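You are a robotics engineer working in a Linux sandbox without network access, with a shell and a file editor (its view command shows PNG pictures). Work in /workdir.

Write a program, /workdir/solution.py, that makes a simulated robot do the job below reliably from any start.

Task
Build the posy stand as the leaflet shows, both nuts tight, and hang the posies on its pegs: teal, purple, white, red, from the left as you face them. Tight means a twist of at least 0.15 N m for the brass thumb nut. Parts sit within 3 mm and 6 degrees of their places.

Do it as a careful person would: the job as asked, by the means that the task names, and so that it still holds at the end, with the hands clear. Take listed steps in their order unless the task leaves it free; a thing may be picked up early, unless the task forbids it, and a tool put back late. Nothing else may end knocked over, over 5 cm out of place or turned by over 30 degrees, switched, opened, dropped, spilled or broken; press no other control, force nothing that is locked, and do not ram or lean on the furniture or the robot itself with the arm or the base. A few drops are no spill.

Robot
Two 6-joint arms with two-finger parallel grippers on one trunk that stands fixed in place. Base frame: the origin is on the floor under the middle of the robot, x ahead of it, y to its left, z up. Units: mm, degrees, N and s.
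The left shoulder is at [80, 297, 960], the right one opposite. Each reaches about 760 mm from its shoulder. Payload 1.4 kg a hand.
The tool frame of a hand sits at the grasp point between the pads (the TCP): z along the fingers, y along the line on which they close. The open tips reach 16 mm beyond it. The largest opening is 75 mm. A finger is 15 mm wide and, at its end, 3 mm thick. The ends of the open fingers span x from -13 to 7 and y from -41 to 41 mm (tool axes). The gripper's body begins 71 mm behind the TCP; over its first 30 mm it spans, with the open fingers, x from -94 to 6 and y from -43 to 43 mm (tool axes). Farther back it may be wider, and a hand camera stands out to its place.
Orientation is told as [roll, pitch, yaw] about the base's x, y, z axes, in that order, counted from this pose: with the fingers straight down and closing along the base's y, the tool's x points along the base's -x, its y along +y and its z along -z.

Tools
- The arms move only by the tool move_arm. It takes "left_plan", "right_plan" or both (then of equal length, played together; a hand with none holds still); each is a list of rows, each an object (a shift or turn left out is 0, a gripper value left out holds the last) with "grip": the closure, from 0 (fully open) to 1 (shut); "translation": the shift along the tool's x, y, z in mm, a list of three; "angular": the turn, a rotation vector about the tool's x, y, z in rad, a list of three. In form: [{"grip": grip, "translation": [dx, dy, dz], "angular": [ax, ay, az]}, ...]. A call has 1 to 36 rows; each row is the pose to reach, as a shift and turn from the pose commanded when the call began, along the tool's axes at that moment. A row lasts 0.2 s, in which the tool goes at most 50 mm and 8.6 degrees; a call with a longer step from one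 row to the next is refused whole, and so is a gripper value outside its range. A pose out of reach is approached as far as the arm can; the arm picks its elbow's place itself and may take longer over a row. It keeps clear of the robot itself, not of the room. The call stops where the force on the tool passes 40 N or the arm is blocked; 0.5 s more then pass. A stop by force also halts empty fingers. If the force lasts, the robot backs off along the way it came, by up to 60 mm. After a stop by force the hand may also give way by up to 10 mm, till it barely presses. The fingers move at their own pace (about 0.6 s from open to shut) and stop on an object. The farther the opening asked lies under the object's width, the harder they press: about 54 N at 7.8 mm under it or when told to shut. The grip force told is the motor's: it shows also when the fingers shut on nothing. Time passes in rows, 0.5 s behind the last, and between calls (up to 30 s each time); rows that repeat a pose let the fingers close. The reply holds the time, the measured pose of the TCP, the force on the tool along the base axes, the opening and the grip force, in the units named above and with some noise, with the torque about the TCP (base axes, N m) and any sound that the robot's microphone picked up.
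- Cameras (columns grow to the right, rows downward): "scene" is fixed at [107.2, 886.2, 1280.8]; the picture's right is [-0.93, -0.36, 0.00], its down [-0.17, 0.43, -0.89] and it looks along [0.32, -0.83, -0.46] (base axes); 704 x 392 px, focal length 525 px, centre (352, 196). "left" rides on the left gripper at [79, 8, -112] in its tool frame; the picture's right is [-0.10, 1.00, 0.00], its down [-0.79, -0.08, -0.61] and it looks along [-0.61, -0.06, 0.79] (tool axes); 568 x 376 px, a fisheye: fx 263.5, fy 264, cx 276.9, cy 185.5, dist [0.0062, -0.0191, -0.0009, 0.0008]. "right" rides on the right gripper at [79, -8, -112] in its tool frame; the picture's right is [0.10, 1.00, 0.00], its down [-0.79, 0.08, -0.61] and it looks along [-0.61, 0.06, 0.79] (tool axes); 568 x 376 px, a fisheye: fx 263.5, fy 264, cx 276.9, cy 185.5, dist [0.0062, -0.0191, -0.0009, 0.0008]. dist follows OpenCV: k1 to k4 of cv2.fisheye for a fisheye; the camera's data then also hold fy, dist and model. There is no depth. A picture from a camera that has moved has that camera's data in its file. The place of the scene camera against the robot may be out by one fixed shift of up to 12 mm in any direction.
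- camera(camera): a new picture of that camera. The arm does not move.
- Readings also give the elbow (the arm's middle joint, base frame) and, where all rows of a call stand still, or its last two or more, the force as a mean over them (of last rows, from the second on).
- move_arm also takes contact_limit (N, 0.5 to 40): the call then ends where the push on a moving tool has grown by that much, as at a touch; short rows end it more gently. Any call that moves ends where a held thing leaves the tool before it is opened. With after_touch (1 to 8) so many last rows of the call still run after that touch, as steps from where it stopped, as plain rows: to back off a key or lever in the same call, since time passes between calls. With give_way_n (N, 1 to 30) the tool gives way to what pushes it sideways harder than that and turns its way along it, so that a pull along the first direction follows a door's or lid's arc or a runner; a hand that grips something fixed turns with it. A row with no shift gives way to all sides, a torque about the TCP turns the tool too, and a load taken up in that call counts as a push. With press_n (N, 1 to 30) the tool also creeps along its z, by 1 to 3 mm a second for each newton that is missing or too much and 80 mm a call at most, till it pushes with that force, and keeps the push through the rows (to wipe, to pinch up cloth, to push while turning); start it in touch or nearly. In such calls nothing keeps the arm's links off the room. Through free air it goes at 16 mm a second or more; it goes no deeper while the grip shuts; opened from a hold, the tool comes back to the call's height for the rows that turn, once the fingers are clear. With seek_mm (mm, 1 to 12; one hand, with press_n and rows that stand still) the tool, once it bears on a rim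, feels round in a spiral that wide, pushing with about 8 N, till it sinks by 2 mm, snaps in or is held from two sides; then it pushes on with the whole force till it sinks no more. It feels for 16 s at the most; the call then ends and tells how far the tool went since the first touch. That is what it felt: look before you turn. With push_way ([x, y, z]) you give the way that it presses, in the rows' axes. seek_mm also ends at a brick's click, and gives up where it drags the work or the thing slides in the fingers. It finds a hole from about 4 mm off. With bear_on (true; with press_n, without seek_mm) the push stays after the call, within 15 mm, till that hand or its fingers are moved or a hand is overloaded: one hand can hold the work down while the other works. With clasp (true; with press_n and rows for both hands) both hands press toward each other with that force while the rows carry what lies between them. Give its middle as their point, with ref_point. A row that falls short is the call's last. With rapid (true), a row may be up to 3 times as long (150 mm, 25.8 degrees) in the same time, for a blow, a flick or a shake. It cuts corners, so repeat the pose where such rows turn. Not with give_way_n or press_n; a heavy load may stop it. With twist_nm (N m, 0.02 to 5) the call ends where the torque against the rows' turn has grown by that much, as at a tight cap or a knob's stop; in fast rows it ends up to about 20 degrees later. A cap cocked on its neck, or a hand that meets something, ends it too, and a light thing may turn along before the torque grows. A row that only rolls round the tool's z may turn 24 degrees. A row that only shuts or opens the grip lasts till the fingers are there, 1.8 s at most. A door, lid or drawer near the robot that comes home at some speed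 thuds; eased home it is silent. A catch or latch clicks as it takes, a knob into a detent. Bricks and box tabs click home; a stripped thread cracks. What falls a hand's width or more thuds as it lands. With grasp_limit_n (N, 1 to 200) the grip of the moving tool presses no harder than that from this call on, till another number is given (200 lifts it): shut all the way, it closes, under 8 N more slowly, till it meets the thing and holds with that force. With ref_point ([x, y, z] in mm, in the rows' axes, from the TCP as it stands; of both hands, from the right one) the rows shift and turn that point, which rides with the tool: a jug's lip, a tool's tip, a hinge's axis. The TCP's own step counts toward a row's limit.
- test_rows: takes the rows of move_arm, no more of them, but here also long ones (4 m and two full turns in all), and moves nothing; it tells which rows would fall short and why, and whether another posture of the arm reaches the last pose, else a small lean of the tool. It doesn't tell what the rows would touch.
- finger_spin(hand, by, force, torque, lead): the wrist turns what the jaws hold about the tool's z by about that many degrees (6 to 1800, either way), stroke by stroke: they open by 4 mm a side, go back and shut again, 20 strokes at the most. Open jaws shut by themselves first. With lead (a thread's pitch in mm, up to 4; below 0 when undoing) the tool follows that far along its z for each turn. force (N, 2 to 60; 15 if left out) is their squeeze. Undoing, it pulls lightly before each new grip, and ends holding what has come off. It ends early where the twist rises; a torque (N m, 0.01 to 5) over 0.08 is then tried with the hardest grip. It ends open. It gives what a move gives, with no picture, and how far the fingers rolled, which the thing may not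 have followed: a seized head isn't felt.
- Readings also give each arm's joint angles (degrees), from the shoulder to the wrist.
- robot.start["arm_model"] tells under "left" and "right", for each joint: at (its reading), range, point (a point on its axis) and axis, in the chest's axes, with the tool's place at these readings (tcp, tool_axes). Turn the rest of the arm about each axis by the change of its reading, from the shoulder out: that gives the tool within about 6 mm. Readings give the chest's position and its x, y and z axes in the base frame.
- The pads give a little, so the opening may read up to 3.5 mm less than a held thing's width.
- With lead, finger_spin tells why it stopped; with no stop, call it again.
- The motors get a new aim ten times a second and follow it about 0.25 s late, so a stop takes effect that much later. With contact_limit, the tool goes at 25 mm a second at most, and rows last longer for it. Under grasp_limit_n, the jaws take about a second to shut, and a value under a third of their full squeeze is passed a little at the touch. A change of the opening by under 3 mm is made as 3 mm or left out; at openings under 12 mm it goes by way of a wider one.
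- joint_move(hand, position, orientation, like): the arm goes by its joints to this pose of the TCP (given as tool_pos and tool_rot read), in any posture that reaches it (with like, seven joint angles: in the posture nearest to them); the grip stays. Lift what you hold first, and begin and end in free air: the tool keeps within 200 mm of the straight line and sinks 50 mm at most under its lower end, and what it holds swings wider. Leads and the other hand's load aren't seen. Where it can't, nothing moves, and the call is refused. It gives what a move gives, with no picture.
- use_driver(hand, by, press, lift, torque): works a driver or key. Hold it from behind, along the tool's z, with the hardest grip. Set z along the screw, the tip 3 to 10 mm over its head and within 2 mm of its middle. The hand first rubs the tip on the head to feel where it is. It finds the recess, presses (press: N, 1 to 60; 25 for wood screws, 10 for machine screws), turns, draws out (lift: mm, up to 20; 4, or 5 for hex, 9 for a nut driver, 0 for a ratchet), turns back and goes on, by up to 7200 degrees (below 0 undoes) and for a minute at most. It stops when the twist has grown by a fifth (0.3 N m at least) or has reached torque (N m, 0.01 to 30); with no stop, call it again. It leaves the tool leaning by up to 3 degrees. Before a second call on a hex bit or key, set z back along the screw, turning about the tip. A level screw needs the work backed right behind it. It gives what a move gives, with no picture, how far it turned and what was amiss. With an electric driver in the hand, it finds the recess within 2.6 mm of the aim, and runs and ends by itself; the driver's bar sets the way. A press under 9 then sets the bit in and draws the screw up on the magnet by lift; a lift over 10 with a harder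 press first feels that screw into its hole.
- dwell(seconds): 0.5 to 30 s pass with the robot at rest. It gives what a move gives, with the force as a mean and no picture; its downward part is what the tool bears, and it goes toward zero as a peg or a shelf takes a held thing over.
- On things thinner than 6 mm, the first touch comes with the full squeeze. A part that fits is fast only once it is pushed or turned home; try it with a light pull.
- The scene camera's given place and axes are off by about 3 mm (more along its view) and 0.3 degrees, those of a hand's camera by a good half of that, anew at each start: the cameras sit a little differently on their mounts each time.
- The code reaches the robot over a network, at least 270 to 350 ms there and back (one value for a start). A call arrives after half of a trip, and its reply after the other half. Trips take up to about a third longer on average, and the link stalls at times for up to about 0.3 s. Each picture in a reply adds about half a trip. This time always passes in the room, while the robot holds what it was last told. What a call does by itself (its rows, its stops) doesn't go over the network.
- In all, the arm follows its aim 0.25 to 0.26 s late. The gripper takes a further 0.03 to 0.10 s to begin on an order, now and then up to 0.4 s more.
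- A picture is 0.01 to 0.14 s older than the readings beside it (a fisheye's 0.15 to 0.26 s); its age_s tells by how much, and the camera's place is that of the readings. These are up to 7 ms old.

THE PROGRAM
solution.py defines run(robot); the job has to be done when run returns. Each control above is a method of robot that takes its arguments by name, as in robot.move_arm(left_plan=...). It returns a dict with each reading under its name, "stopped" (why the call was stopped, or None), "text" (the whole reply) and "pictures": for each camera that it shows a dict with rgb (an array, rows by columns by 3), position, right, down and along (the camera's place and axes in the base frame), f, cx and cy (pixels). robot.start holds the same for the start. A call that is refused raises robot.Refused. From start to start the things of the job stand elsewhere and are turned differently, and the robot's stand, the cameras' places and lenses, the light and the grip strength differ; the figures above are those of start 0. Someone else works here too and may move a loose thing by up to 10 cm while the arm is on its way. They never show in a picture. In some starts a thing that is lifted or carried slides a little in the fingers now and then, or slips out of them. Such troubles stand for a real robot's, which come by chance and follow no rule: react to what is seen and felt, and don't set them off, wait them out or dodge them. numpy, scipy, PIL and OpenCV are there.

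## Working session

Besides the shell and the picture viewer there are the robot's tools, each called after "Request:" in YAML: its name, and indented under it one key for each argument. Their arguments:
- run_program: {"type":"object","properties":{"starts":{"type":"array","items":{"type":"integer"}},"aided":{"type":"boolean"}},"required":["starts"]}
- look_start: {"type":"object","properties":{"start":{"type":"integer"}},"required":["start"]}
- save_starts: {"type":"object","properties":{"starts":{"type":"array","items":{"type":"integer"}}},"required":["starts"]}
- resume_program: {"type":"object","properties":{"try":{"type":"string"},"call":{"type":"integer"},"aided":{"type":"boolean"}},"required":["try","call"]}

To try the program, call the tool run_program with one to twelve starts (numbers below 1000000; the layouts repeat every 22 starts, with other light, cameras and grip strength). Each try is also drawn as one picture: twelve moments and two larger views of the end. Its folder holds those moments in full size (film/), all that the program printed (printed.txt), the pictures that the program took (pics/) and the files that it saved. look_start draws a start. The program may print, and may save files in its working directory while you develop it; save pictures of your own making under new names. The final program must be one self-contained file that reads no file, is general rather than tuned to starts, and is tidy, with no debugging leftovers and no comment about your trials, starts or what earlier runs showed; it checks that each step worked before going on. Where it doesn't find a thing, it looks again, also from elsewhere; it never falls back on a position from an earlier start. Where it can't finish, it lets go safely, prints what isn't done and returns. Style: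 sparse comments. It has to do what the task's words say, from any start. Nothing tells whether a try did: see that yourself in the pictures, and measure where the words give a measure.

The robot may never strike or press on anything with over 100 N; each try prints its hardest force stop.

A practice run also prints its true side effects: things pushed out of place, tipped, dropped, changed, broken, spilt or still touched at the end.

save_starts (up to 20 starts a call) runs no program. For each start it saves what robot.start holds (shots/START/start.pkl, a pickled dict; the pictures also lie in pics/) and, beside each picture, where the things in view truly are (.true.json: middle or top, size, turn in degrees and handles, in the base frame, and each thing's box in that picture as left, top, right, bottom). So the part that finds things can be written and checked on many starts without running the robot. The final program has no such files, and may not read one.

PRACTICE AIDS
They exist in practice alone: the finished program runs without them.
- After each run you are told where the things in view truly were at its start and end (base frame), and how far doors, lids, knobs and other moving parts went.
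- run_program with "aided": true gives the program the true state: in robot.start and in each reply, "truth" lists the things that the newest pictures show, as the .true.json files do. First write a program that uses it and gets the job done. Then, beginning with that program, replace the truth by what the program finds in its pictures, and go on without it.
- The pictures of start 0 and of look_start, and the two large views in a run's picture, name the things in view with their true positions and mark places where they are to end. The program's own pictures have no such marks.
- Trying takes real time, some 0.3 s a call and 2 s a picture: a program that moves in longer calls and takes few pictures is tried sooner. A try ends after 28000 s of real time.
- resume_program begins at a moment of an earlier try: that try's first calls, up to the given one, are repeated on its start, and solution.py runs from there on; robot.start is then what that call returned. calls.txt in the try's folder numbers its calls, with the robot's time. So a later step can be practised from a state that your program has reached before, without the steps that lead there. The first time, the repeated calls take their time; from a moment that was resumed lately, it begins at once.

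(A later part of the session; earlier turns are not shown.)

```bash
cd /workdir/dev; cat src/d_filter.py src/e_search.py
```

```text
# Estimation

class Filter:
    def __init__(self):
        self.x, self.P = np.zeros(0), np.zeros((0, 0))

    def add(self, deviation, mean=0.0):
        block = slice(len(self.x), len(self.x) + len(deviation))
        self.x, self.P = np.pad(self.x, (0, len(deviation))), np.pad(self.P, (0, len(deviation)))
        self.x[block], self.P[block, block] = mean, np.diag(np.square(deviation))
        return block

    def loosen(self, block, deviation, keep=1.0):
        self.x[block] *= keep
        self.P[block] *= keep
        self.P[:, block] *= keep
        root = np.diag(deviation) if np.ndim(deviation) == 1 else deviation
        self.P[block, block] += root @ root.T

    def between(self, a, b):
        """b's pose in the frame of a (None: the world), and its slope in b's frame."""
        A, slope_a = a.locate() if a else (np.eye(4), 0)
        B, slope_b = b.locate()
        return inv(A) @ B, twists(inv(B)) @ (slope_b - slope_a)

    def doubt(self, a, bodies):
        """The bodies' poses in the frame of a, and their joint covariance."""
        poses, slopes = zip(*(self.between(a, b) for b in bodies))
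        H = np.vstack(slopes)
        return poses, H @ self.P @ H.T + np.diag(np.tile(scatter(0.15, 0.05) ** 2, len(bodies)))

    def learn(self, a, b, T, info, pull):
        start = self.x.copy()
        for _ in range(2):
            now, H = self.between(a, b)
            gain = self.P @ H.T @ inv(np.eye(6) + info @ H @ self.P @ H.T)
            self.x = start + gain @ (pull + info @ (H @ (self.x - start) - nudge_of(inv(T) @ now)))
        self.P -= gain @ info @ H @ self.P
        self.P = (self.P + self.P.T) / 2


class Body:
    """A pose in the filter, riding on a parent (None: the world)."""

    def __init__(self, state, parent, local, deviation):
        self.state, self.parent, self.local = state, parent, local
        self.block = state.add(deviation)

    def locate(self):
        T, H = self.parent.locate() if self.parent else (np.eye(4), np.zeros((6, len(self.state.x))))
        T = T @ self.offset
        H[:, self.block] += twists(T)
        return T, H

    @property
    def pose(self):
        return (self.parent.pose if self.parent else np.eye(4)) @ self.offset

    @property
    def offset(self):
        return self.local @ nudge(self.state.x[self.block])

    def reset(self, parent, local, deviation):
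        self.parent, self.local = parent, local
        self.state.loosen(self.block, deviation, keep=0.0)

    def loosen(self, deviation):
        self.state.loosen(self.block, deviation)

    def rides_on(self, other):
        return self.parent is other or (isinstance(self.parent, Body) and self.parent.rides_on(other))


class Part(Body):
    """While a part isn't known, its odds tell for each of the PLACES how likely it is to lie there."""
    PLACES = grid(np.arange(200, 690, 30), np.arange(-390, 460, 30), [TABLE])

    def __init__(self, state, kind, name):
        super().__init__(state, None, np.eye(4), np.ones(6))
        self.kind, self.name, self.known, self.fallen, self.misses = kind, name, False, False, 0
        self.odds = np.ones(len(self.PLACES))

    def near(self, point, radius):
        return np.exp(-0.5 * (norm(self.PLACES[:, :2] - point[:2], axis=1) / radius) ** 2)

    def lose(self, fallen=False):
        self.odds = 0.01 + self.near(carry(self.pose, self.kind.middle), 80)
        self.lay(self.pose, 40, 30)
        self.known, self.fallen, self.misses = False, fallen or self.fallen, 0

    def flatness(self):
        return (0.8, 2.0) if self.kind is POSY else (0.15, 0.1)

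    def lay(self, T, mm, degrees):
        """Starts afresh from a place on the table."""
        height, tilt = self.flatness()
        self.reset(None, lying(self.kind, T), scatter((mm, mm, height), (tilt, tilt, degrees)))
        self.known = True


def lying(kind, T):
    return shift(T[0, 3], T[1, 3], TABLE + kind.rest) @ spin(Z, yaw_of(T))


def camera_pose(picture):
    u, _, v = np.linalg.svd(np.array([picture["right"], picture["down"], picture["along"]]).T)
    return pose(u @ v, picture["position"])


class Arm:
    """Where an arm truly is: its readings, corrected by the calibration in the filter."""
    STRAY, BACKLASH = scatter(0.7, 0.13), np.array([0.07, 0.015, 0.015, 0.03, 0.06, 0.06]) * DEG

    def __init__(self, state, name, side, start):
        self.state, self.name, self.side, self.chain = state, name, side, Chain((60, 300 * side, 960))
        self.offsets = state.add(np.array([2, 2, 2, 2.5, 2.5, 2.5]) * DEG, np.array([0, 1.3, 0, 0, 0, 0]) * DEG)
        self.flex = state.add(np.array([1e-3, 0.03, 0.03, 0.25, 0.3, 0.4]) * DEG,
                              np.array([0, 0.035, 0.01, 0.4, 0.6, 0.3]) * DEG)
        self.stand = state.add(scatter((7, 4, 4), (0.4, 0.7, 0.1)), scatter(0, (0, -1.3, 0)))
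        self.stray, self.backlash = state.add(self.STRAY), state.add(self.BACKLASH)
        self.aim = self.reading(start)
        self.q, self.opening, self.held = self.chain.solve(self.aim)[0], start[name + "_gripper_width"], None
        self.bias, self.twist = np.zeros(6), 0.0
        self.camera = Body(state, self, np.eye(4), scatter(1.5, 0.2))

    def reading(self, reply):
        return hand_pose(reply[self.name + "_tool_pos"], *reply[self.name + "_tool_rot"][::-1])

    def follow(self, T, driven):
        q = self.chain.solve(T)[0]
        if driven:
            for block, deviation, keep in ((self.stray, self.STRAY, np.exp(-norm(q - self.q) / 0.6 - 0.015)),
                                           (self.backlash, self.BACKLASH, 0.5)):
                self.state.loosen(block, deviation * np.sqrt(1 - keep ** 2), keep)
        self.q = q

    def frames(self, q, load=None):
        x, root = self.state.x, pose(p=self.chain.root)
        load = self.chain.weights(q.reshape(-1, 6)[-1]) if load is None else load
        angles = q + x[self.offsets] + x[self.backlash] + x[self.flex] * load
        frames = root @ nudge(x[self.stand]) @ inv(root) @ self.chain.frames(angles)
        frames[6] = frames[6] @ nudge(x[self.stray])
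        return frames

    def locate(self):
        load = self.chain.weights(self.q)
        frames, H = self.frames(self.q, load), np.zeros((6, len(self.state.x)))
        H[:, self.offsets] = H[:, self.backlash] = self.chain.screws(frames)
        H[:, self.flex] = H[:, self.offsets] * load
        H[:, self.stand], H[:, self.stray] = twists(pose(p=self.chain.root)), twists(frames[6])
        return frames[6], H

    @property
    def pose(self):
        return self.frames(self.q)[6]

    def joints(self, T):
        """The joint readings at which the tool truly is at T, and the room to the limits."""
        guess = T
        for _ in range(3):
            q = self.chain.solve(guess)[0]
            guess = self.chain.tool(q) @ inv(self.frames(q)[6]) @ T
        q, room = self.chain.solve(guess)
        return q, np.where(norm(place(self.frames(q)[6] - T), axis=-1) < 3, room, -9)

    def room(self, T):
        """A quick guess of that room."""
        x, root = self.state.x, pose(p=self.chain.root)
        return self.chain.solve(root @ inv(root @ nudge(x[self.stand])) @ T, x[self.offsets])[1]

    def pieces(self):
        """Convex clouds of points that cover the arm."""
        frames = self.frames(self.q)
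        hand = [finger(s, self.opening, part) for s in (-1, 1) for part in (FINGER[:4], FINGER[3:])] + [PALM]
        ball = unit(grid(*[(-1, 0, 1)] * 3))
        return ([carry(frames[6], cloud) for cloud in hand],
                [carry(frames[int(b[0])], b[1:4] + b[4] * ball) for b in BALLS])


# Finding things afresh

CELL = 3.0


@lru_cache(None)
def template(kind, yaw):
    """Weights on the table's grid: positive on the part's wood or brass, negative around it."""
    reach = int(np.abs(kind.boxes).max() / CELL) + 9
    ticks = np.arange(-reach, reach + 1) * CELL
    p = carry(spin(Z, -yaw), grid(ticks, ticks, [0]))[:, :2]
    away = np.min([box_distance(p, b[:, :2]) for b in kind.boxes], 0)
    core, band = np.min([box_distance(p, b[:, :2]) for b in kind.solids], 0) < -2, (away > 7) & (away < 19)
    if kind is POSY:
        ring = np.hypot(p[:, 0] - RING, p[:, 1])
        core = (box_distance(p, box((12, -4), (40, 4))) < 0) | (np.abs(ring - RING_RADIUS) < 2)
        band = (band & (p[:, 0] > 10)) | (ring < 6)
    return (core / core.sum() - band / band.sum()).reshape(len(ticks), -1).astype(np.float32)


def candidates(view, camera, kind, area, count):
    """Poses on the table within the area where the picture, seen from above, looks like the part."""
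    margin = np.abs(kind.boxes).max() + 25
    xs, ys = (np.arange(lo - margin, hi + margin, CELL) for lo, hi in area.T)
    cells = grid(xs, ys, [TABLE + 13]).reshape(len(xs), len(ys), 3)
    points = carry(inv(camera), cells)
    rgb = sample(view.rgb, view.project(points))
    seen = view.shows(points) & (camera[2, 3] - TABLE > 0.35 * norm(points, axis=-1))
    wood = woodiness(rgb)
    if kind in (POST, RAIL) and (seen & (wood < 0.5)).any():
        pale = ramp(rgb[..., 0] / np.median(rgb[seen & (wood < 0.5), 0]), 0.9, 1.4)
        wood = wood * (0.5 + 0.5 * (pale if kind is POST else 1 - pale))
    wood = np.where(seen, wood, 0.3).astype(np.float32)
    yaws = {"nut": [0], "base": range(0, 180, 4), "rail": range(0, 180, 3),
            "post": range(0, 360, 4), "posy": range(0, 360, 8)}[kind.name]
    merits = np.array([cv2.filter2D(wood, -1, template(kind, yaw)) for yaw in yaws])
    best = np.where(box_distance(cells[..., :2], area) < 0, merits.max(0), 0)
    for _ in range(count):
        i, j = np.unravel_index(best.argmax(), best.shape)
        if best[i, j] < 0.3:
            return
        T = shift(xs[i], ys[j], TABLE + kind.rest) @ spin(Z, yaws[merits[:, i, j].argmax()])
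        middle = np.mean(kind.solids[0], 0)
        yield [T, T @ about(middle, Z, 180)] if kind in (POST, RAIL) else [T]
        best[box_distance(carry(inv(T), cells)[..., :2], 0.6 * np.abs(kind.boxes).max((0, 1))[:2] * [[-1], [1]]) < 14] = 0


def tones(view, T, points, others=()):
    points = carry(T, points)
    seen = view.shows(points)
    for other, U in others:
        seen &= ~crosses(carry(inv(U), points), place(inv(U)), other.solids[0], 1)
    return sample(view.rgb, view.project(points[None]))[0][seen] if seen.mean() > 0.6 else None


def label_side(view, T, others):
    """+1 where the base's -y face bears the label, -1 where the other does, 0 where it can't be told."""
    eye = place(inv(T))
    side = -np.sign(eye[1])
    middle, ends = (tones(view, T, grid(xs, [-45 * side], (12, 15, 18)), others)
                    for xs in (np.arange(-36, 37, 4), (-110, -100, -90, -80, 80, 90, 100, 110)))
    if middle is None or ends is None or abs(eye[1]) - 45 < 0.3 * norm(eye):
        return 0
    contrast = np.percentile(middle[:, 2], 70) / np.percentile(ends[:, 2], 70)
    return side if contrast > 1.8 else -side if contrast < 1.4 else 0


def posy_colour(view, T):
    rgb = tones(view, T, grid(np.arange(-62, -22, 2), np.arange(-12, 13, 2), [6]))
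    if rgb is None:
        return None
    r, g, b = rgb.T + 8
    shares = {"red": np.mean((r > 1.7 * g) & (g < 1.25 * b)), "purple": np.mean((b > 1.25 * g) & (r > 0.98 * g)),
              "teal": np.mean((g > 1.18 * r) & (b > 1.12 * r) & (b < 1.15 * g))}
    colour = max(shares, key=shares.get)
    if shares[colour] > 0.25:
        return colour
    return "white" if shares[colour] < 0.15 and g.std() > 0.15 * g.mean() and np.mean(r > 1.25 * b) < 0.25 else None


class World:
    """The arms and the parts, kept up to date from pictures."""
    AREA = box((150, -450), (780, 520))

    def __init__(self, start):
        self.state, self.rng = Filter(), np.random.default_rng(0)
        self.left, self.right = self.arms = [Arm(self.state, *a, start) for a in (("left", 1), ("right", -1))]
        self.base, self.rail = Part(self.state, BASE, "base"), Part(self.state, RAIL, "rail")
        self.posts = [Part(self.state, POST, "post") for _ in range(2)]
        self.nuts = [Part(self.state, NUT, "nut") for _ in range(2)]
        self.posies = [Part(self.state, POSY, colour) for colour in COLOURS]
        self.parts = [self.base, self.rail] + self.posts + self.posies + self.nuts

    def other(self, arm):
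        return self.right if arm is self.left else self.left

    def view(self, arm, picture):
        view, to_camera = View(picture), inv(arm.camera.pose)
        for owner in self.arms:
            hand, rest = owner.pieces()
            for cloud in hand + (rest[-6:-4] if owner is arm else rest):
                view.block(carry(to_camera, cloud), 3)
        return view

    def around(self, arm, parts):
        to_camera = inv(arm.camera.pose)
        return [(p.kind, to_camera @ p.pose) for p in self.parts if p.known and p not in parts]

    def accept(self, arm, part, edge):
        # Errors of the models and the lens limit what one picture can tell.
        floor = np.diag(scatter(0.08 + 4e-4 * norm(place(edge.pose)), 0.06) ** 2)
        soften = inv(np.eye(6) + edge.info @ floor)
        self.state.learn(arm.camera, part, edge.pose, soften @ edge.info, soften @ edge.pull)

    def measure(self, view, arm, parts):
        """For each part: True where it is seen, False where it should show but doesn't, else None."""
        poses, prior = self.state.doubt(arm.camera, parts)
        edges = fit(view, [(p.kind, T) for p, T in zip(parts, poses)], prior, self.around(arm, parts), self.rng)
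        shown = {p: e for p, e in zip(parts, edges) if e and e.weight.sum() > 8}
        agreed = sum(e.weight.sum() * (e.match - 0.65) for e in shown.values()) > 0
        seen = dict.fromkeys(parts)
        for part, edge in shown.items():
            part.edge = edge
            seen[part] = True if agreed and edge.good else False if edge.share > 0.5 else None
            if seen[part]:
                self.accept(arm, part, edge)
        return seen

    def search(self, view, arm, parts, area):
        """Looks within the area for these parts of one kind, and takes up those that it finds."""
        kind, wanted = parts[0].kind, list(parts)
        prior = np.diag(scatter((6, 6, 8), (2, 2, 4)) ** 2)
        camera = arm.camera.pose
        for choices in candidates(view, camera, kind, area, 8):
            choices, around = inv(camera) @ choices, self.around(arm, wanted)
            middle = carry(choices[0], np.mean(kind.boxes[-1 if kind is POSY else 0], 0))
            if any(box_distance(carry(inv(U), middle), b) < 3 for k, U in around for b in k.boxes):
                continue
            fits = [fit(view, [(kind, T)], prior, around, self.rng)[0] for T in choices]
            if not all(fits):
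                continue
            best, *rivals = sorted(fits, key=lambda e: -e.match)
            if (best.match < 0.72 or best.firm < 0.35 or best.share < 0.8 or best.weight.sum() < 18
                    or any(e.match > best.match - 0.04 for e in rivals)):
                continue
            part, side = wanted[0], label_side(view, best.pose, around) if kind is BASE else 1
            if kind is POSY:
                colour = posy_colour(view, best.pose)
                part = next((p for p in wanted if p.name == colour), None)
            if side < 0:
                best, = fit(view, [(kind, best.pose @ spin(Z, 180))], prior / 100, around, self.rng)
            if part and side and best:
                part.lay(arm.camera.pose @ best.pose, 40, 15)
                self.accept(arm, part, best)
                wanted.remove(part)
            if not wanted:
                return True
        return False

    def observe(self, view, arm):
        """Updates all known parts and looks for the missing ones. Gives the outcome for each."""
        known = [p for p in self.parts if p.known and (self.base.known or not p.rides_on(self.base))]
        seen = self.measure(view, arm, known) if known else {}
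        if any(seen.values()):
            for part in [p for p in known if seen[p] is False]:
                seen.update(self.measure(view, arm, [part]))
        elif False in seen.values():
            return seen
        for kind in (RAIL, BASE, POST, POSY, NUT):
            missing = [p for p in self.parts if p.kind is kind and not p.known]
            if missing:
                self.search(view, arm, missing, self.AREA)
                seen.update((p, True) for p in missing if p.known)
        for part in [p for p in self.parts if not p.known]:
            part.odds *= 1 - 0.8 * self.coverage(view, arm)
        return seen

    def coverage(self, view, arm):
        """How well the picture shows each place on the table and its surroundings."""
        camera = arm.camera.pose
        around = Part.PLACES[:, None] + grid((-55, 0, 55), (-55, 0, 55), [0])
        rays = place(camera) - Part.PLACES
        return (view.shows(carry(inv(camera), around)).all(1) * ramp(unit(rays)[:, 2], 0.45, 0.8)
                * ramp(norm(rays, axis=1), 520, 380))
```

```bash
cd /workdir/dev; cat harness.py launch.sh build.py lg.sh edit.py; ls /workdir; ls /workdir/runs 2>/dev/null | tail -20
```

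```text
import sys,os,time,pickle,traceback
import functools
os.environ['OPENBLAS_NUM_THREADS']='1'
import posy
from dv import *
import dv
class Spy:
    def __init__(s,robot,n=0):
        s.r=robot; s.n=n; s.start=robot.start; s.Refused=robot.Refused; s.t=robot.start['t']; s.f=open('log.txt','a'); s.truth=[]
    def log(s,*a): print(f'[{s.n} {s.t:.0f}]',*a,file=s.f,flush=True)
    def __getattr__(s,name):
        def f(**k):
            s.n+=1; r=getattr(s.r,name)(**k); s.t=r.get('t',s.t); s.last=r
            if r.get('truth'): s.truth=r['truth']
            if r.get('stopped'): s.log('STOPPED',r['stopped'])
            if 'sound' in r.get('text','') or 'heard' in r.get('text',''): s.log('SOUND',[l for l in r['text'].split('\n') if 'sound' in l or 'heard' in l])
            return r
        return f
S=None; J=None; MOT=[]
def log(*a): S.log(*a)
def say(*a): print(f'[{S.n} {S.t:.0f}]',*a,flush=True); S.log(*a)
def short(T): return str(np.r_[place(T),Rotation.from_matrix((T@spin(Y,180))[:3,:3]).as_euler('xyz',degrees=True)].round(1))
def instrument():
    R=posy.Rig; look=R.look; play=R.play
    def look2(self,arm):
        t=time.process_time(); before=pickle.dumps(self.world)
        view,seen=look(self,arm); pic=S.last['pictures'][arm.name]
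        os.makedirs('looks',exist_ok=True)
        pickle.dump((before,arm.name,{k:v for k,v in pic.items() if k!='rgb'},cv2.imencode('.png',pic['rgb'])[1]),open(f'looks/{S.n}.pkl','wb'))
        if S.last.get('truth'): json.dump(S.last['truth'],open(f'looks/{S.n}.json','w'))
        log('look',arm.name,' '.join(f"{p.name}{'+' if r else '!'}"+(f'{p.edge.match:.2f}/{p.edge.firm:.2f}' if getattr(p,'edge',0) else '') for p,r in seen.items() if r is not None),f'{time.process_time()-t:.1f}s')
        return view,seen
    def play2(self,arm,path,grips=None,**o):
        q0=arm.q.copy(); c0=self.command(arm)
        try: play(self,arm,path,grips,**o)
        finally:
            MOT.append((S.n,arm.name,q0,c0,np.array(path),arm.q.copy(),arm.held and arm.held.name))
            log('  play',arm.name,len(path),short(arm.pose),'lag',((self.command(arm)-arm.q)/DEG).round(2),'F',S.last.get(arm.name+'_contact_force'),'T',arm.twist,'w',arm.opening)
    R.look=look2; R.play=play2
    for cls in (posy.Handler,posy.Job):
        for name,f in list(vars(cls).items()):
            if callable(f) and name not in ('__init__','tightness','spots','in_the_way','make_way','post_costs','lying_parts','walls_and','stud','options','carry_to','post_options','posy_costs','posy_options','nut_options','rail_options','sweep','loose','coming','accessible','next_step','pinch','seize','fetch','make_ready','find','work','empty_hands','sees','unsettle','unfinished','withdraw','mount','let_go','plan') and not isinstance(f,staticmethod):
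                def wrap_(f,name):
                    @functools.wraps(f)
                    def g(self,*a,**k):
                        log('>',name,*[x.name if hasattr(x,'name') else x for x in a if hasattr(x,'name') or isinstance(x,(int,float,str))])
                        try: return f(self,*a,**k)
                        except posy.Setback as e:
                            if not hasattr(e,'told'): e.told=1; say('SETBACK in',name,':',e)
                            raise
                    return g
                setattr(cls,name,wrap_(f,name))
def mark(job,tag,quiet=False,**extra):
    r=job.robot; job.robot=None
    pickle.dump((S.n,job,extra),open(f'state_{tag}.pkl','wb')); job.robot=r; quiet or say('MARK',tag)
def begin(robot,state=None):
    global S,J
    instrument()
    if state:
        n,job,extra=pickle.load(open('/workdir/runs/'+state+'.pkl','rb')); S=Spy(robot,n); job.robot=S; job.extra=extra; upgrade(job)
    else: S=Spy(robot); job=posy.Job(S)
    J=job; return job
def end():
    pickle.dump(MOT,open('motion.pkl','wb')); say('END cpu',round(time.process_time()))
def truth(*names):
    return [(t['name'].split()[-1],t['centre'],t['yaw'],t['tilt']) for t in S.truth if any(n in t['name'] for n in names) and t['centre'][2]>(752 if 'base' in t['name'] else 770)]

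def upgrade(job):
    for k,v in dict(complete=False).items(): vars(job).setdefault(k,v)
    for a in job.world.arms:
        if not hasattr(a,'backlash'): a.backlash=a.state.add(a.BACKLASH)
    for p in job.world.parts:
        for k,v in dict(fallen=False,misses=0).items(): vars(p).setdefault(k,v)
class Until(Exception): pass
def go(robot,state=None,until=None):
    job=begin(robot,state); ns=job.next_step; names=[]
    def next_step():
        step=type(job).next_step(job); name=step[0].__name__
        del job.next_step; mark(job,f'{S.n}',quiet=True); job.next_step=next_step
        say('STEP',name,*[getattr(x,'name',x) for x in step[1:]])
        if name==until: raise Until
        return step
    job.next_step=next_step
    try: job.work(); say('DONE'); job.withdraw()
    except DeadEnd as e: say('FAILED',e,job.unfinished()); job.withdraw()
    except Until: pass
    finally: end()
#!/bin/bash
# launch.sh "args of go"
cd /workdir/dev; python3 build.py; mkdir -p frozen; cp posy.py harness.py dv.py frozen/; rm -rf frozen/__pycache__
cat > /workdir/solution.py <<X
import sys; sys.path.insert(0,'/workdir/dev/frozen')
from harness import *
def run(robot): ${2:-go}(robot$1)
X
import glob,sys
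def source(): return ''.join(open(f).read() for f in sorted(glob.glob('/workdir/dev/src/[a-z]_*.py')))
def load():
    import types
    open('/workdir/dev/posy.py','w').write(source())
if __name__=='__main__':
    load()
    if len(sys.argv)>1: open('/workdir/solution.py','w').write(source())
#!/bin/bash
# lg.sh RUN from to [width]
awk -v a=$2 -v b=$3 '{split($1,x,"["); if (x[2]+0>=a && x[2]+0<=b) print}' /workdir/runs/$1/log.txt | cut -c1-${4:-170}
def sub(f,a,b,n=1):
    f='/workdir/dev/src/'+f; s=open(f).read(); assert s.count(a)==n,(f,a,s.count(a)); open(f,'w').write(s.replace(a,b))
dev
pics
runs
shots
solution.py
start0
view
024_start110
024_start4
024_start9
025_start4
026_start4
027_start4
028_start9
029_start200
029_start201
029_start203
029_start205
029_start206
029_start208
029_start209
029_start210
030_start209
031_start209
032_start209
033_start1
034_start203
```

```bash
cd /workdir/dev; ./lg.sh 034_start203 188 420 200 | grep -v '> ' | sed 's/lag \[[^]]*\]//' | cut -c1-170 | head -190
```

```text
[188 557] look right base+1.00/1.00 rail+0.94/0.86 post+0.95/0.90 post+0.98/0.96 nut+0.98/0.97 0.4s
[188 557] STEP tighten nut 1
[189 564]   play left 24 [ 271.3  389.  1008.4   -0.3  -10.2   20.1]  F [0.8, -0.1, 0.4] T 0.01 w 0.0
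[190 565]   play right 2 [ 467.  -139.4 1014.7    1.1  -30.8   22.1]  F [-0.5, -0.7, 0.0] T 0.01 w 40.3
[191 574]   play right 35 [ 467.2 -129.5 1016.5    0.4  -29.7  -42. ]  F [-0.8, -1.4, -1.2] T 0.03 w 40.3
[192 574] look right rail+0.90/0.51 post+0.95/0.92 teal+0.93/0.87 red+0.98/0.97 nut+0.98/0.95 0.3s
[194 584]   play right 37 [ 475.8 -144.5 1002.1    0.3  -29.9   85.3]  F [-3.7, -0.3, -2.1] T 0.03 w 40.3
[195 584] look right base+0.96/0.95 rail+0.67/0.47 post+0.94/0.78 nut+0.98/0.97 nut+0.86/0.85 0.4s
[196 588]   play right 12 [ 474.2 -142.9  989.8   -0.1  -30.1   85.7]  F [-0.9, 0.1, -0.8] T 0.02 w 40.3
[197 591]   play right 2 [ 474.  -142.9  990.1   -0.   -30.1   85.7]  F [-2.3, -0.2, -0.9] T 0.02 w 23.1
[198 598]   play right 31 [ 469.8 -130.8  989.5    0.2  -29.6  -42.4]  F [-0.9, -0.5, 0.3] T 0.01 w 23.1
[199 599]   play right 2 [ 469.1 -131.3  988.5    0.   -29.5  -42.3]  F [-0.3, -1.1, -0.3] T 0.0 w 40.3
[201 608]   play right 37 [ 473.9 -143.5  988.     0.1  -29.9   85.4]  F [0.2, 0.0, 0.2] T 0.02 w 40.3
[202 611]   play right 2 [ 474.  -143.9  990.1   -0.2  -30.    85.6]  F [1.6, -0.5, 2.1] T 0.04 w 22.8
[203 618]   play right 32 [ 469.8 -130.6  989.8    0.3  -29.6  -42.4]  F [-0.5, -1.3, 0.0] T 0.02 w 21.8
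[204 620]   play right 2 [ 468.9 -131.4  988.6   -0.1  -29.5  -42.2]  F [-0.3, -0.4, -0.1] T 0.04 w 39.6
[206 629]   play right 37 [ 473.1 -144.1  988.1    0.3  -29.8   85.3]  F [2.1, 0.7, 0.8] T -0.06 w 39.6
[207 631]   play right 2 [ 474.  -143.8  989.9   -0.3  -30.2   85.8]  F [3.0, -0.3, 1.9] T 0.03 w 22.1
[208 638]   play right 32 [ 468.9 -130.1  989.2    0.1  -29.3  -42.2]  F [-3.3, -2.4, -0.3] T 0.02 w 21.8
[209 640]   play right 2 [ 467.8 -131.7  987.1   -0.3  -29.4  -42.2]  F [-0.7, 0.1, -0.7] T -0.01 w 39.9
[210 640] look right rail+0.80/0.47 post+0.95/0.82 teal+0.91/0.88 red+0.91/0.82 nut+0.99/0.97 0.3s
[212 650]   play right 37 [ 475.5 -145.5  988.2   -0.   -29.9   85.6]  F [-0.8, 0.3, -0.6] T 0.0 w 39.9
[213 650] look right base+0.97/0.95 rail+0.60/0.41 post+0.96/0.85 nut+0.97/0.94 nut+0.94/0.94 0.2s
[214 654]   play right 10 [ 474.2 -143.7  989.4   -0.1  -30.1   85.5]  F [1.2, -0.2, -1.0] T 0.01 w 39.9
[215 656]   play right 2 [ 474.1 -143.5  989.5   -0.1  -30.    85.5]  F [0.1, 0.0, 0.3] T 0.03 w 22.4
[216 664]   play right 32 [ 469.1 -130.4  988.9    0.2  -29.4  -42.1]  F [-1.3, -0.6, 0.0] T 0.04 w 22.4
[217 665]   play right 2 [ 467.7 -130.8  987.4   -0.2  -29.3  -42.4]  F [-0.5, -1.3, -0.5] T 0.04 w 39.6
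[219 675]   play right 37 [ 473.8 -143.6  989.2    0.   -30.    85.6]  F [-1.5, 0.0, 0.3] T -0.03 w 39.6
[220 677]   play right 2 [ 473.9 -143.4  989.5   -0.1  -30.    85.7]  F [1.1, 0.2, 1.6] T 0.03 w 23.1
[221 684]   play right 32 [ 468.6 -130.6  989.2    0.6  -29.7  -42.4]  F [-1.6, -1.9, 0.8] T 0.0 w 23.1
[222 686]   play right 2 [ 467.4 -131.   984.7   -0.6  -29.3  -42. ]  F [-0.8, 0.6, -0.2] T 0.01 w 39.9
[224 695]   play right 37 [ 473.9 -143.7  989.8    0.2  -30.    85.3]  F [-0.9, 0.1, -0.8] T -0.05 w 39.9
[225 697]   play right 2 [ 474.2 -142.7  990.7    0.   -30.    85.6]  F [5.4, 0.5, 3.9] T 0.03 w 23.1
[226 705]   play right 32 [ 468.2 -130.4  989.9    0.5  -29.7  -42.2]  F [0.0, -1.0, -0.2] T 0.04 w 23.1
[227 706]   play right 2 [ 467.  -130.3  986.5   -0.3  -29.5  -42.2]  F [-1.0, 0.1, -0.3] T -0.03 w 40.3
[228 706] look right rail+0.84/0.54 post+0.93/0.79 teal+1.00/1.00 red+1.00/1.00 nut+0.98/0.94 0.2s
[230 716]   play right 37 [ 476.1 -144.8  988.     0.2  -29.8   85.4]  F [1.6, 0.1, 0.1] T -0.01 w 40.3
[231 716] look right base+0.95/0.91 rail!0.58/0.40 post+0.62/0.64 post+0.89/0.65 nut+0.97/0.94 nut+0.93/0.93 0.4s
[232 720]   play right 10 [ 473.8 -144.4  986.7    0.3  -30.    85.4]  F [-3.6, -0.2, -2.7] T -0.03 w 40.3
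[233 722]   play right 2 [ 473.6 -143.6  988.9   -0.2  -30.1   85.6]  F [-1.4, 0.3, -0.4] T 0.01 w 22.8
[234 730]   play right 32 [ 469.3 -130.7  988.4    0.4  -29.6  -42.2]  F [-0.4, -1.1, -0.2] T 0.0 w 22.8
[235 731]   play right 2 [ 469.  -130.4  987.4    0.1  -29.4  -42.4]  F [-1.4, -0.8, 0.3] T 0.0 w 39.9
[237 740]   play right 37 [ 473.8 -143.5  988.     0.   -29.8   85.6]  F [0.6, -0.1, 1.4] T 0.01 w 39.9
[238 743]   play right 2 [ 474.1 -143.8  989.4   -0.1  -30.    85.4]  F [0.8, 0.0, 1.1] T 0.02 w 21.4
[239 750]   play right 32 [ 469.6 -131.   989.2    0.3  -30.1  -42. ]  F [0.0, -0.1, 1.4] T 0.04 w 21.4
[240 752]   play right 2 [ 469.6 -130.9  988.9    0.4  -30.1  -42.4]  F [-0.3, -0.2, 0.2] T 0.02 w 39.6
[242 761]   play right 37 [ 475.9 -143.   987.5    0.   -29.8   85.5]  F [1.9, 0.5, 0.4] T 0.0 w 39.6
[243 763]   play right 2 [ 475.7 -143.2  988.7    0.1  -30.    85.6]  F [1.8, 0.6, 2.3] T -0.02 w 22.4
[244 771]   play right 32 [ 469.3 -130.7  988.5    0.1  -29.8  -42. ]  F [0.4, -0.1, 0.4] T 0.01 w 22.4
[245 772]   play right 2 [ 468.9 -130.6  989.     0.2  -29.7  -42.5]  F [-0.3, -0.7, -0.8] T 0.03 w 40.3
[246 772] look right rail+0.82/0.61 post+0.94/0.78 teal+1.00/1.00 red+1.00/1.00 nut+0.98/0.95 0.3s
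[248 782]   play right 37 [ 474.7 -143.7  986.5    0.   -30.    85.6]  F [0.4, 0.4, 0.5] T 0.01 w 40.3
[249 782] look right base+0.98/0.96 rail+0.63/0.47 post+0.84/0.77 post+0.90/0.68 nut+0.98/0.95 nut+0.96/0.95 0.2s
[250 786]   play right 2 [ 473.9 -144.9  986.4    0.3  -29.8   85.5]  F [-0.9, -0.2, 0.3] T 0.0 w 23.1
[251 793]   play right 32 [ 468.2 -129.5  985.8    0.1  -29.4  -42.1]  F [-1.3, -0.9, -1.3] T 0.04 w 23.1
[252 794]   play right 2 [ 469.1 -129.7  987.8   -0.   -29.8  -42.4]  F [-0.8, -0.5, -0.6] T 0.0 w 39.9
[254 804]   play right 37 [ 472.9 -143.1  988.3   -0.1  -30.1   85.7]  F [-0.7, 0.3, -0.8] T 0.01 w 39.9
[255 806]   play right 10 [ 474.4 -143.7  986.2    0.   -29.9   85.7]  F [-0.5, 0.3, -0.1] T -0.01 w 39.9
[256 809]   play right 2 [ 473.5 -142.6  987.7   -0.1  -30.    85.7]  F [-3.4, -1.5, 0.6] T 0.05 w 23.1
[257 816]   play right 32 [ 468.8 -130.2  987.6    0.3  -30.   -42.5]  F [-1.0, -1.1, -0.2] T 0.04 w 23.1
[258 818]   play right 2 [ 468.7 -130.2  987.2    0.3  -30.   -42.5]  F [0.0, 0.1, 0.6] T -0.02 w 40.3
[260 827]   play right 37 [ 474.1 -143.4  987.1    0.   -30.    85.5]  F [-1.4, 0.0, -0.8] T 0.0 w 40.3
[261 829]   play right 2 [ 473.8 -143.3  987.3    0.   -29.9   85.6]  F [-1.6, -0.3, 0.1] T 0.03 w 23.1
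[262 837]   play right 32 [ 469.2 -129.6  987.1    0.3  -29.9  -42.6]  F [-0.5, 0.1, -0.1] T 0.05 w 22.8
[263 838]   play right 2 [ 469.5 -130.4  986.8    0.3  -29.9  -42.6]  F [0.5, -0.3, 0.3] T 0.0 w 39.9
[264 838] look right rail+0.81/0.51 post+0.94/0.78 teal+1.00/1.00 red+0.99/0.97 nut+0.94/0.87 0.4s
[266 848]   play right 37 [ 474.9 -144.5  985.4    0.1  -30.    85.5]  F [-4.7, -0.3, -2.3] T -0.04 w 39.9
[267 848] look right base+0.96/0.94 rail+0.61/0.49 post+0.83/0.73 post+0.96/0.84 nut+1.00/1.00 nut+0.94/0.94 0.3s
[268 852]   play right 2 [ 473.4 -143.5  987.2    0.1  -30.1   85.7]  F [1.0, 0.6, 0.5] T -0.02 w 22.4
[269 859]   play right 32 [ 468.7 -130.4  986.1    0.2  -29.7  -42. ]  F [-0.7, -1.1, -1.1] T 0.06 w 21.4
[270 860]   play right 2 [ 468.9 -130.3  986.3    0.3  -29.7  -42.3]  F [-0.9, -0.2, -0.7] T 0.06 w 39.6
[272 870]   play right 37 [ 473.2 -143.5  985.3    0.2  -29.9   85.3]  F [-0.7, -0.5, -0.6] T 0.01 w 39.6
[273 872]   play right 2 [ 474.  -143.7  985.8    0.1  -29.9   85.4]  F [0.4, -0.5, -0.2] T -0.01 w 22.1
[274 880]   play right 32 [ 468.  -129.2  985.4    0.2  -29.7  -42.5]  F [-3.7, -3.3, -3.4] T 0.09 w 21.4
[275 881]   play right 2 [ 468.4 -130.   985.5    0.4  -29.7  -42.6]  F [1.4, -0.6, 0.4] T 0.01 w 39.6
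[277 890]   play right 37 [ 474.2 -142.7  987.3   -0.1  -30.1   85.6]  F [1.4, 0.0, 0.7] T 0.0 w 39.6
[278 893]   play right 10 [ 473.8 -143.5  983.3    0.3  -30.1   85.3]  F [1.4, -0.1, 0.1] T 0.02 w 39.6
[279 895]   play right 2 [ 474.1 -143.2  985.8    0.1  -30.    85.4]  F [1.2, 0.4, 2.4] T 0.01 w 22.4
[280 903]   play right 32 [ 468.8 -130.6  985.6    0.2  -29.7  -42.1]  F [0.0, 0.0, -1.2] T 0.06 w 22.4
[281 904]   play right 2 [ 469.1 -130.5  985.7    0.4  -29.9  -42.5]  F [-0.3, 0.1, -0.3] T 0.01 w 40.3
[282 904] look right rail+0.81/0.47 post+0.93/0.78 teal+1.00/1.00 red+0.93/0.88 nut+0.99/0.96 0.3s
[284 914]   play right 37 [ 475.2 -144.3  986.4    0.   -29.8   85.6]  F [1.1, -0.9, 0.9] T -0.04 w 40.3
[285 914] look right base+0.96/0.92 rail+0.64/0.52 post+0.70/0.65 post+0.93/0.76 nut+0.91/0.83 nut+0.95/0.95 0.4s
[286 918]   play right 10 [ 473.6 -143.6  986.    -0.1  -29.9   85.5]  F [1.1, -0.3, 0.9] T -0.04 w 40.3
[287 920]   play right 2 [ 473.6 -142.2  985.7   -0.1  -29.9   85.8]  F [0.7, -0.4, 0.7] T 0.03 w 22.8
[288 928]   play right 32 [ 469.1 -130.9  985.3    0.4  -29.6  -42.2]  F [-2.4, -2.7, -2.6] T 0.05 w 22.8
[289 929]   play right 2 [ 469.9 -131.6  985.9    0.1  -29.6  -42.5]  F [0.1, -1.4, -0.4] T -0.02 w 39.9
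[291 938]   play right 37 [ 474.5 -143.   986.2   -0.   -30.1   85.5]  F [-2.2, -1.1, -0.9] T 0.0 w 39.9
[292 941]   play right 2 [ 474.5 -142.7  985.7   -0.   -30.1   85.7]  F [0.2, -0.8, -0.1] T 0.0 w 23.1
[293 948]   play right 32 [ 468.8 -130.6  985.2    0.1  -30.   -42.1]  F [-0.8, -1.4, -1.1] T 0.05 w 23.1
[294 950]   play right 2 [ 468.4 -130.6  985.5    0.2  -29.8  -42.5]  F [-1.6, -0.6, -0.5] T -0.02 w 40.3
[296 959]   play right 37 [ 473.7 -143.4  984.3    0.2  -30.    85.5]  F [0.1, 0.1, 0.2] T 0.0 w 40.3
[297 961]   play right 2 [ 473.6 -143.6  984.3    0.2  -29.9   85.4]  F [-0.3, -1.3, -1.0] T -0.01 w 23.1
[298 969] STOPPED stopped in row 29 (right hand): the held thing left the tool; the commanded pose is now the measured one
[298 969]   play right 32 [ 461.3 -128.2  983.2   -0.6  -28.3  -38.3]  F [-0.7, 0.6, 0.3] T 0.01 w 0.0
[299 970]   play right 2 [ 460.2 -128.8  984.3   -0.8  -28.3  -38.3]  F [-1.1, -0.8, -0.1] T 0.01 w 45.2
[300 973]   play right 11 [ 467.2 -129.5 1018.5    1.2  -30.2  -42.1]  F [0.3, -0.8, -1.1] T 0.01 w 45.2
[300 973] SETBACK in tighten : stopped in row 29 (right hand): the held thing left the tool; the commanded pose is now the measured one
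[301 975]   play right 2 [ 467.2 -129.4 1018.7    1.1  -30.3  -42.3]  F [-0.5, -1.5, -0.7] T 0.01 w 0.0
[302 979]   play right 13 [ 431.   -21.2 1013.    -3.1  -63.6  -18.6]  F [0.7, 0.8, -0.3] T 0.0 w 0.0
[303 979] look right rail+0.80/0.26 post+0.73/0.49 post+0.95/0.87 nut+0.98/0.97 0.2s
[303 979] STEP tighten nut 1
[304 981]   play right 2 [ 430.7  -21.6 1013.9   -3.3  -63.9  -18.4]  F [0.0, 0.7, -0.5] T 0.03 w 39.9
[305 987]   play right 24 [ 471.5 -129.  1010.4    0.3  -30.7  -42.5]  F [2.0, 0.9, 0.8] T -0.01 w 39.9
[306 987] look right rail+0.95/0.71 post+0.97/0.87 teal+0.98/0.96 red+0.80/0.67 nut+0.98/0.95 0.5s
[308 997]   play right 37 [ 478.7 -143.6  997.7   -0.7  -30.    85.7]  F [1.8, -0.2, 0.7] T 0.04 w 39.9
[309 997] look right base+0.94/0.92 rail+0.60/0.42 post+1.00/1.00 nut+0.91/0.88 nut+0.94/0.94 0.3s
[310 1001]   play right 12 [ 476.8 -143.2  984.5   -0.9  -29.9   85.8]  F [-1.3, 0.3, 0.4] T -0.01 w 39.9
[311 1004]   play right 10 [ 476.  -143.7  985.2   -0.4  -29.7   85.6]  F [-1.3, 0.8, -0.3] T 0.01 w 39.9
[312 1007]   play right 2 [ 475.4 -144.1  985.6   -0.2  -29.8   85.4]  F [-4.0, -0.6, -0.3] T -0.01 w 21.4
[313 1014]   play right 32 [ 469.7 -130.9  985.1    0.1  -29.8  -42.2]  F [-1.8, 0.2, -0.9] T 0.07 w 22.4
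[314 1016]   play right 2 [ 469.2 -131.   985.2    0.1  -29.6  -42.5]  F [-1.7, 0.4, -1.4] T 0.02 w 40.6
[316 1025]   play right 37 [ 475.3 -144.9  984.8    0.1  -29.8   85.3]  F [-1.7, 0.5, -0.5] T -0.01 w 40.6
[317 1027]   play right 2 [ 475.  -144.7  984.7    0.2  -29.7   85.4]  F [-0.1, -0.3, 0.4] T 0.02 w 21.4
[318 1035]   play right 32 [ 469.1 -130.7  984.4    0.1  -29.8  -42.3]  F [-0.3, -0.9, 0.1] T 0.02 w 22.4
[319 1036]   play right 2 [ 469.4 -131.1  984.2   -0.   -29.8  -42.2]  F [-1.5, -0.8, -0.2] T 0.0 w 39.6
[321 1045]   play right 37 [ 474.  -145.4  983.2   -0.   -29.8   85.3]  F [3.0, 1.1, 0.2] T 0.0 w 39.6
[322 1048]   play right 2 [ 473.8 -144.8  984.8   -0.   -29.8   85.4]  F [0.2, 0.2, 0.4] T 0.02 w 21.8
[323 1055]   play right 32 [ 468.5 -130.2  984.5    0.2  -29.7  -42.2]  F [0.2, 0.3, 0.3] T 0.07 w 22.4
[324 1056]   play right 2 [ 468.8 -131.4  982.9   -0.2  -29.9  -42.3]  F [1.4, 0.5, -0.5] T 0.0 w 39.6
[325 1056] look right rail+0.80/0.51 post+0.94/0.81 teal+0.98/0.96 red+0.95/0.93 nut+0.99/0.97 0.2s
[327 1066]   play right 37 [ 475.2 -145.4  982.7   -0.   -29.8   85.4]  F [-1.1, 0.4, -1.1] T 0.02 w 39.6
[328 1066] look right base+0.96/0.93 rail+0.64/0.51 post+0.77/0.69 post+0.89/0.63 nut+0.94/0.88 nut+0.94/0.93 0.2s
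[329 1070]   play right 10 [ 474.2 -144.6  982.3    0.   -30.    85.3]  F [-4.7, -0.4, -2.1] T 0.0 w 39.6
[330 1073]   play right 2 [ 474.4 -143.5  984.2   -0.2  -30.    85.5]  F [4.0, 0.5, 2.0] T 0.01 w 22.1
[331 1080]   play right 32 [ 468.  -129.9  985.1   -0.   -29.6  -41.7]  F [3.5, 2.2, 2.9] T 0.09 w 22.8
[332 1082]   play right 2 [ 468.  -130.8  985.3   -0.3  -29.8  -41.8]  F [-0.4, -0.1, -0.7] T -0.01 w 39.6
[334 1091]   play right 37 [ 473.6 -143.9  986.9   -0.4  -29.9   85.9]  F [-0.6, -0.9, 0.2] T -0.03 w 39.6
[335 1094]   play right 10 [ 473.8 -143.3  985.7   -0.2  -29.9   85.6]  F [3.7, 0.9, 1.0] T -0.03 w 39.6
[336 1096]   play right 2 [ 473.3 -142.6  986.6   -0.1  -29.9   85.5]  F [1.5, 0.0, 1.4] T -0.03 w 21.8
[337 1103] STOPPED stopped in row 30 (right hand): the held thing left the tool; the commanded pose is now the measured one
[337 1103]   play right 32 [ 465.6 -127.2  985.3    0.1  -29.1  -41.1]  F [-2.1, -0.4, -1.4] T 0.03 w 8.2
[338 1104]   play right 2 [ 464.5 -125.4  985.8    0.4  -28.5  -41. ]  F [-0.4, 0.2, -0.1] T 0.0 w 44.9
[339 1107]   play right 9 [ 468.1 -129.4 1011.    -0.   -30.   -42.2]  F [-1.2, -1.3, -0.9] T 0.0 w 44.9
[339 1107] SETBACK in tighten : stopped in row 30 (right hand): the held thing left the tool; the commanded pose is now the measured one
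[340 1112]   play right 22 [ 269.2 -389.6 1010.3   -0.    -9.2  -19.9]  F [1.3, 0.2, 0.0] T -0.01 w 44.9
[341 1114]   play left 2 [ 269.7  389.6 1008.5   -0.3  -10.2   19.9]  F [-0.5, 0.1, -0.3] T -0.02 w 0.0
[342 1122]   play left 36 [392.4 -46.5 982.4   6.  -61.5 -34.3]  F [-1.1, 0.3, 0.7] T 0.02 w 0.0
[343 1122] look left rail+0.83/0.49 post+0.97/0.96 teal+0.84/0.83 red+0.82/0.74 nut+0.88/0.79 0.2s
[344 1124]   play left 2 [392.5 -46.3 982.6   6.  -61.6 -34.3]  F [0.4, 0.5, -0.3] T -0.02 w 0.0
[346 1137]   play left 54 [413.3 187.  895.1 -22.2 -52.2  29.1]  F [0.1, -0.2, 0.9] T 0.02 w 0.0
[347 1137] look left base+1.00/1.00 rail+0.96/0.83 post+0.97/0.95 0.2s
[347 1137] STEP tighten nut 1
[348 1144]   play left 26 [ 268.7  390.9 1007.2    0.2  -10.2   20.2]  F [0.1, -0.2, 0.0] T 0.04 w 0.0
[349 1146]   play right 2 [ 268.8 -389.8 1010.2    0.3   -9.2  -19.7]  F [-0.3, 0.8, 1.3] T 0.0 w 39.9
[350 1152]   play right 24 [ 464.4 -132.6 1009.    -0.4  -29.4  -41.9]  F [-1.4, -0.6, -0.5] T 0.04 w 39.9
[351 1152] look right rail+0.88/0.66 post+0.96/0.93 teal+1.00/1.00 red+0.93/0.85 nut+0.96/0.93 0.2s
[353 1161]   play right 37 [ 472.9 -144.   998.     0.7  -30.1   85.7]  F [-1.9, -0.3, -0.6] T 0.02 w 39.9
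[354 1161] look right base+0.94/0.89 rail+0.68/0.51 post+0.86/0.89 post+0.91/0.68 nut+0.95/0.91 nut+0.94/0.94 0.3s
[355 1166]   play right 12 [ 473.5 -143.8  984.     0.7  -30.1   85.7]  F [2.3, 0.5, 0.4] T -0.01 w 39.9
[356 1168]   play right 2 [ 473.3 -144.2  984.8    0.6  -30.1   85.6]  F [1.6, -0.2, 0.9] T -0.02 w 22.1
[357 1175]   play right 32 [ 468.4 -130.7  983.8   -0.1  -29.5  -41.6]  F [-0.2, -1.0, 0.5] T 0.07 w 22.8
[358 1177]   play right 2 [ 468.3 -130.7  983.7   -0.1  -29.5  -41.7]  F [0.7, -0.6, 1.0] T -0.01 w 39.9
[360 1186]   play right 37 [ 473.4 -142.9  980.9    0.5  -30.1   85.6]  F [-0.4, 0.6, 0.3] T 0.02 w 39.9
[361 1189]   play right 10 [ 474.3 -143.8  982.8    0.3  -30.1   85.8]  F [-2.0, 0.0, -0.5] T -0.01 w 39.9
[362 1191]   play right 2 [ 474.  -143.3  982.3    0.3  -30.1   85.7]  F [0.3, -0.2, 0.1] T 0.01 w 22.4
[363 1199]   play right 32 [ 468.9 -132.9  982.8   -0.4  -29.9  -41.5]  F [1.8, 0.2, 0.5] T 0.13 w 22.8
[364 1200]   play right 2 [ 468.5 -132.9  982.6   -0.4  -29.7  -41.6]  F [-0.6, -1.7, 0.5] T 0.04 w 39.9
[366 1209]   play right 37 [ 472.8 -143.1  981.9    0.5  -29.9   85.5]  F [0.2, -0.3, -0.2] T 0.02 w 39.9
[367 1212]   play right 10 [ 472.4 -143.5  980.9    0.7  -30.    85.2]  F [-0.3, -0.1, -1.2] T 0.04 w 39.9
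[368 1215]   play right 10 [ 474.2 -144.   985.9   -0.2  -30.2   85.8]  F [-1.5, -0.5, -0.6] T 0.03 w 39.9
[369 1218]   play right 2 [ 473.4 -143.6  984.9    0.1  -30.    85.6]  F [0.5, 0.4, 0.4] T -0.03 w 22.4
[370 1225]   play right 32 [ 468.1 -131.9  984.5   -0.2  -30.   -41.7]  F [-1.8, -0.4, -0.5] T 0.08 w 22.8
[371 1226]   play right 2 [ 469.  -131.1  984.7    0.2  -30.   -42.2]  F [0.5, 0.4, 1.0] T 0.02 w 39.9
[372 1226] look right rail+0.79/0.51 post+0.90/0.76 teal+0.98/0.96 red+0.90/0.84 nut+0.96/0.92 0.2s
[374 1236]   play right 37 [ 473.  -144.   984.2   -0.1  -30.2   86. ]  F [-1.2, -0.4, -0.1] T 0.0 w 39.9
[375 1236] look right base+0.95/0.90 rail+0.65/0.50 post+0.97/0.88 nut+0.97/0.92 nut+0.94/0.94 0.2s
[376 1239]   play right 2 [ 472.8 -143.9  984.4    0.   -30.3   85.8]  F [-1.3, -0.1, -0.6] T -0.04 w 22.4
[377 1247] STOPPED stopped in row 31 (right hand): the held thing left the tool; the commanded pose is now the measured one
[377 1247]   play right 32 [ 461.8 -125.5  983.7    0.3  -28.1  -41.5]  F [0.1, 1.2, 0.2] T 0.02 w 0.0
[378 1249]   play right 2 [ 461.8 -127.1  983.6    0.   -28.3  -41.4]  F [-1.4, 0.1, -1.0] T 0.02 w 44.6
[379 1251]   play right 9 [ 465.9 -132.3 1010.2    0.2  -30.   -42.5]  F [-2.4, -1.9, -1.1] T 0.01 w 44.6
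[379 1251] SETBACK in tighten : stopped in row 31 (right hand): the held thing left the tool; the commanded pose is now the measured one
[380 1256]   play right 21 [ 271.  -389.9 1011.1   -0.3  -10.7  -20.5]  F [1.0, -0.4, 0.6] T 0.01 w 44.6
[381 1258]   play left 2 [ 269.3  391.2 1008.2    0.2  -10.4   20.1]  F [-0.2, -0.7, 0.2] T 0.02 w 0.0
[382 1266]   play left 35 [412.9 -29.2 995.4  25.7 -69.7 -20.8]  F [0.3, 0.3, -0.2] T 0.03 w 0.0
[383 1266] look left rail+0.90/0.52 post+0.94/0.89 post+0.93/0.93 nut+0.86/0.78 0.2s
[383 1266] STEP tighten nut 1
[384 1274]   play left 33 [ 269.8  391.2 1008.9    0.2  -10.5   20.3]  F [0.5, 0.6, -0.2] T 0.03 w 0.0
[385 1276]   play right 2 [ 270.8 -390.  1011.    -0.4  -10.7  -20.2]  F [0.6, -0.5, -0.7] T -0.02 w 39.6
[386 1281]   play right 22 [ 470.  -133.1 1011.4    0.3  -30.4  -42.6]  F [-1.0, -0.7, -0.3] T -0.02 w 39.6
[387 1281] look right rail+0.94/0.73 post+0.88/0.85 teal+0.93/0.86 red+0.98/0.94 nut+0.96/0.92 0.4s
[389 1291]   play right 37 [ 475.6 -145.5  997.    -0.5  -29.7   85.7]  F [0.1, -0.6, 0.7] T 0.03 w 39.6
[390 1291] look right base+0.95/0.94 rail+0.64/0.44 post+0.97/0.89 nut+0.90/0.85 nut+0.96/0.95 0.3s
[391 1295]   play right 12 [ 474.7 -144.4  986.    -1.   -29.6   85.9]  F [-2.5, -0.3, -0.3] T 0.01 w 39.6
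[392 1298]   play right 10 [ 475.7 -144.7  985.3   -0.7  -29.9   85.8]  F [-3.9, -0.9, -0.5] T 0.0 w 39.6
[393 1301]   play right 2 [ 475.1 -144.   984.1   -0.2  -30.    85.5]  F [-0.5, -0.1, -0.5] T -0.03 w 22.4
[394 1308]   play right 32 [ 467.6 -132.3  983.9    0.2  -29.8  -41.9]  F [0.7, -0.3, 0.7] T 0.07 w 22.8
[395 1309]   play right 2 [ 467.5 -132.   983.4   -0.   -29.8  -41.8]  F [-0.4, -0.4, -0.6] T 0.05 w 39.9
[397 1319]   play right 37 [ 471.5 -144.4  981.     0.5  -29.7   85.2]  F [0.3, 0.5, 0.2] T 0.01 w 39.9
```

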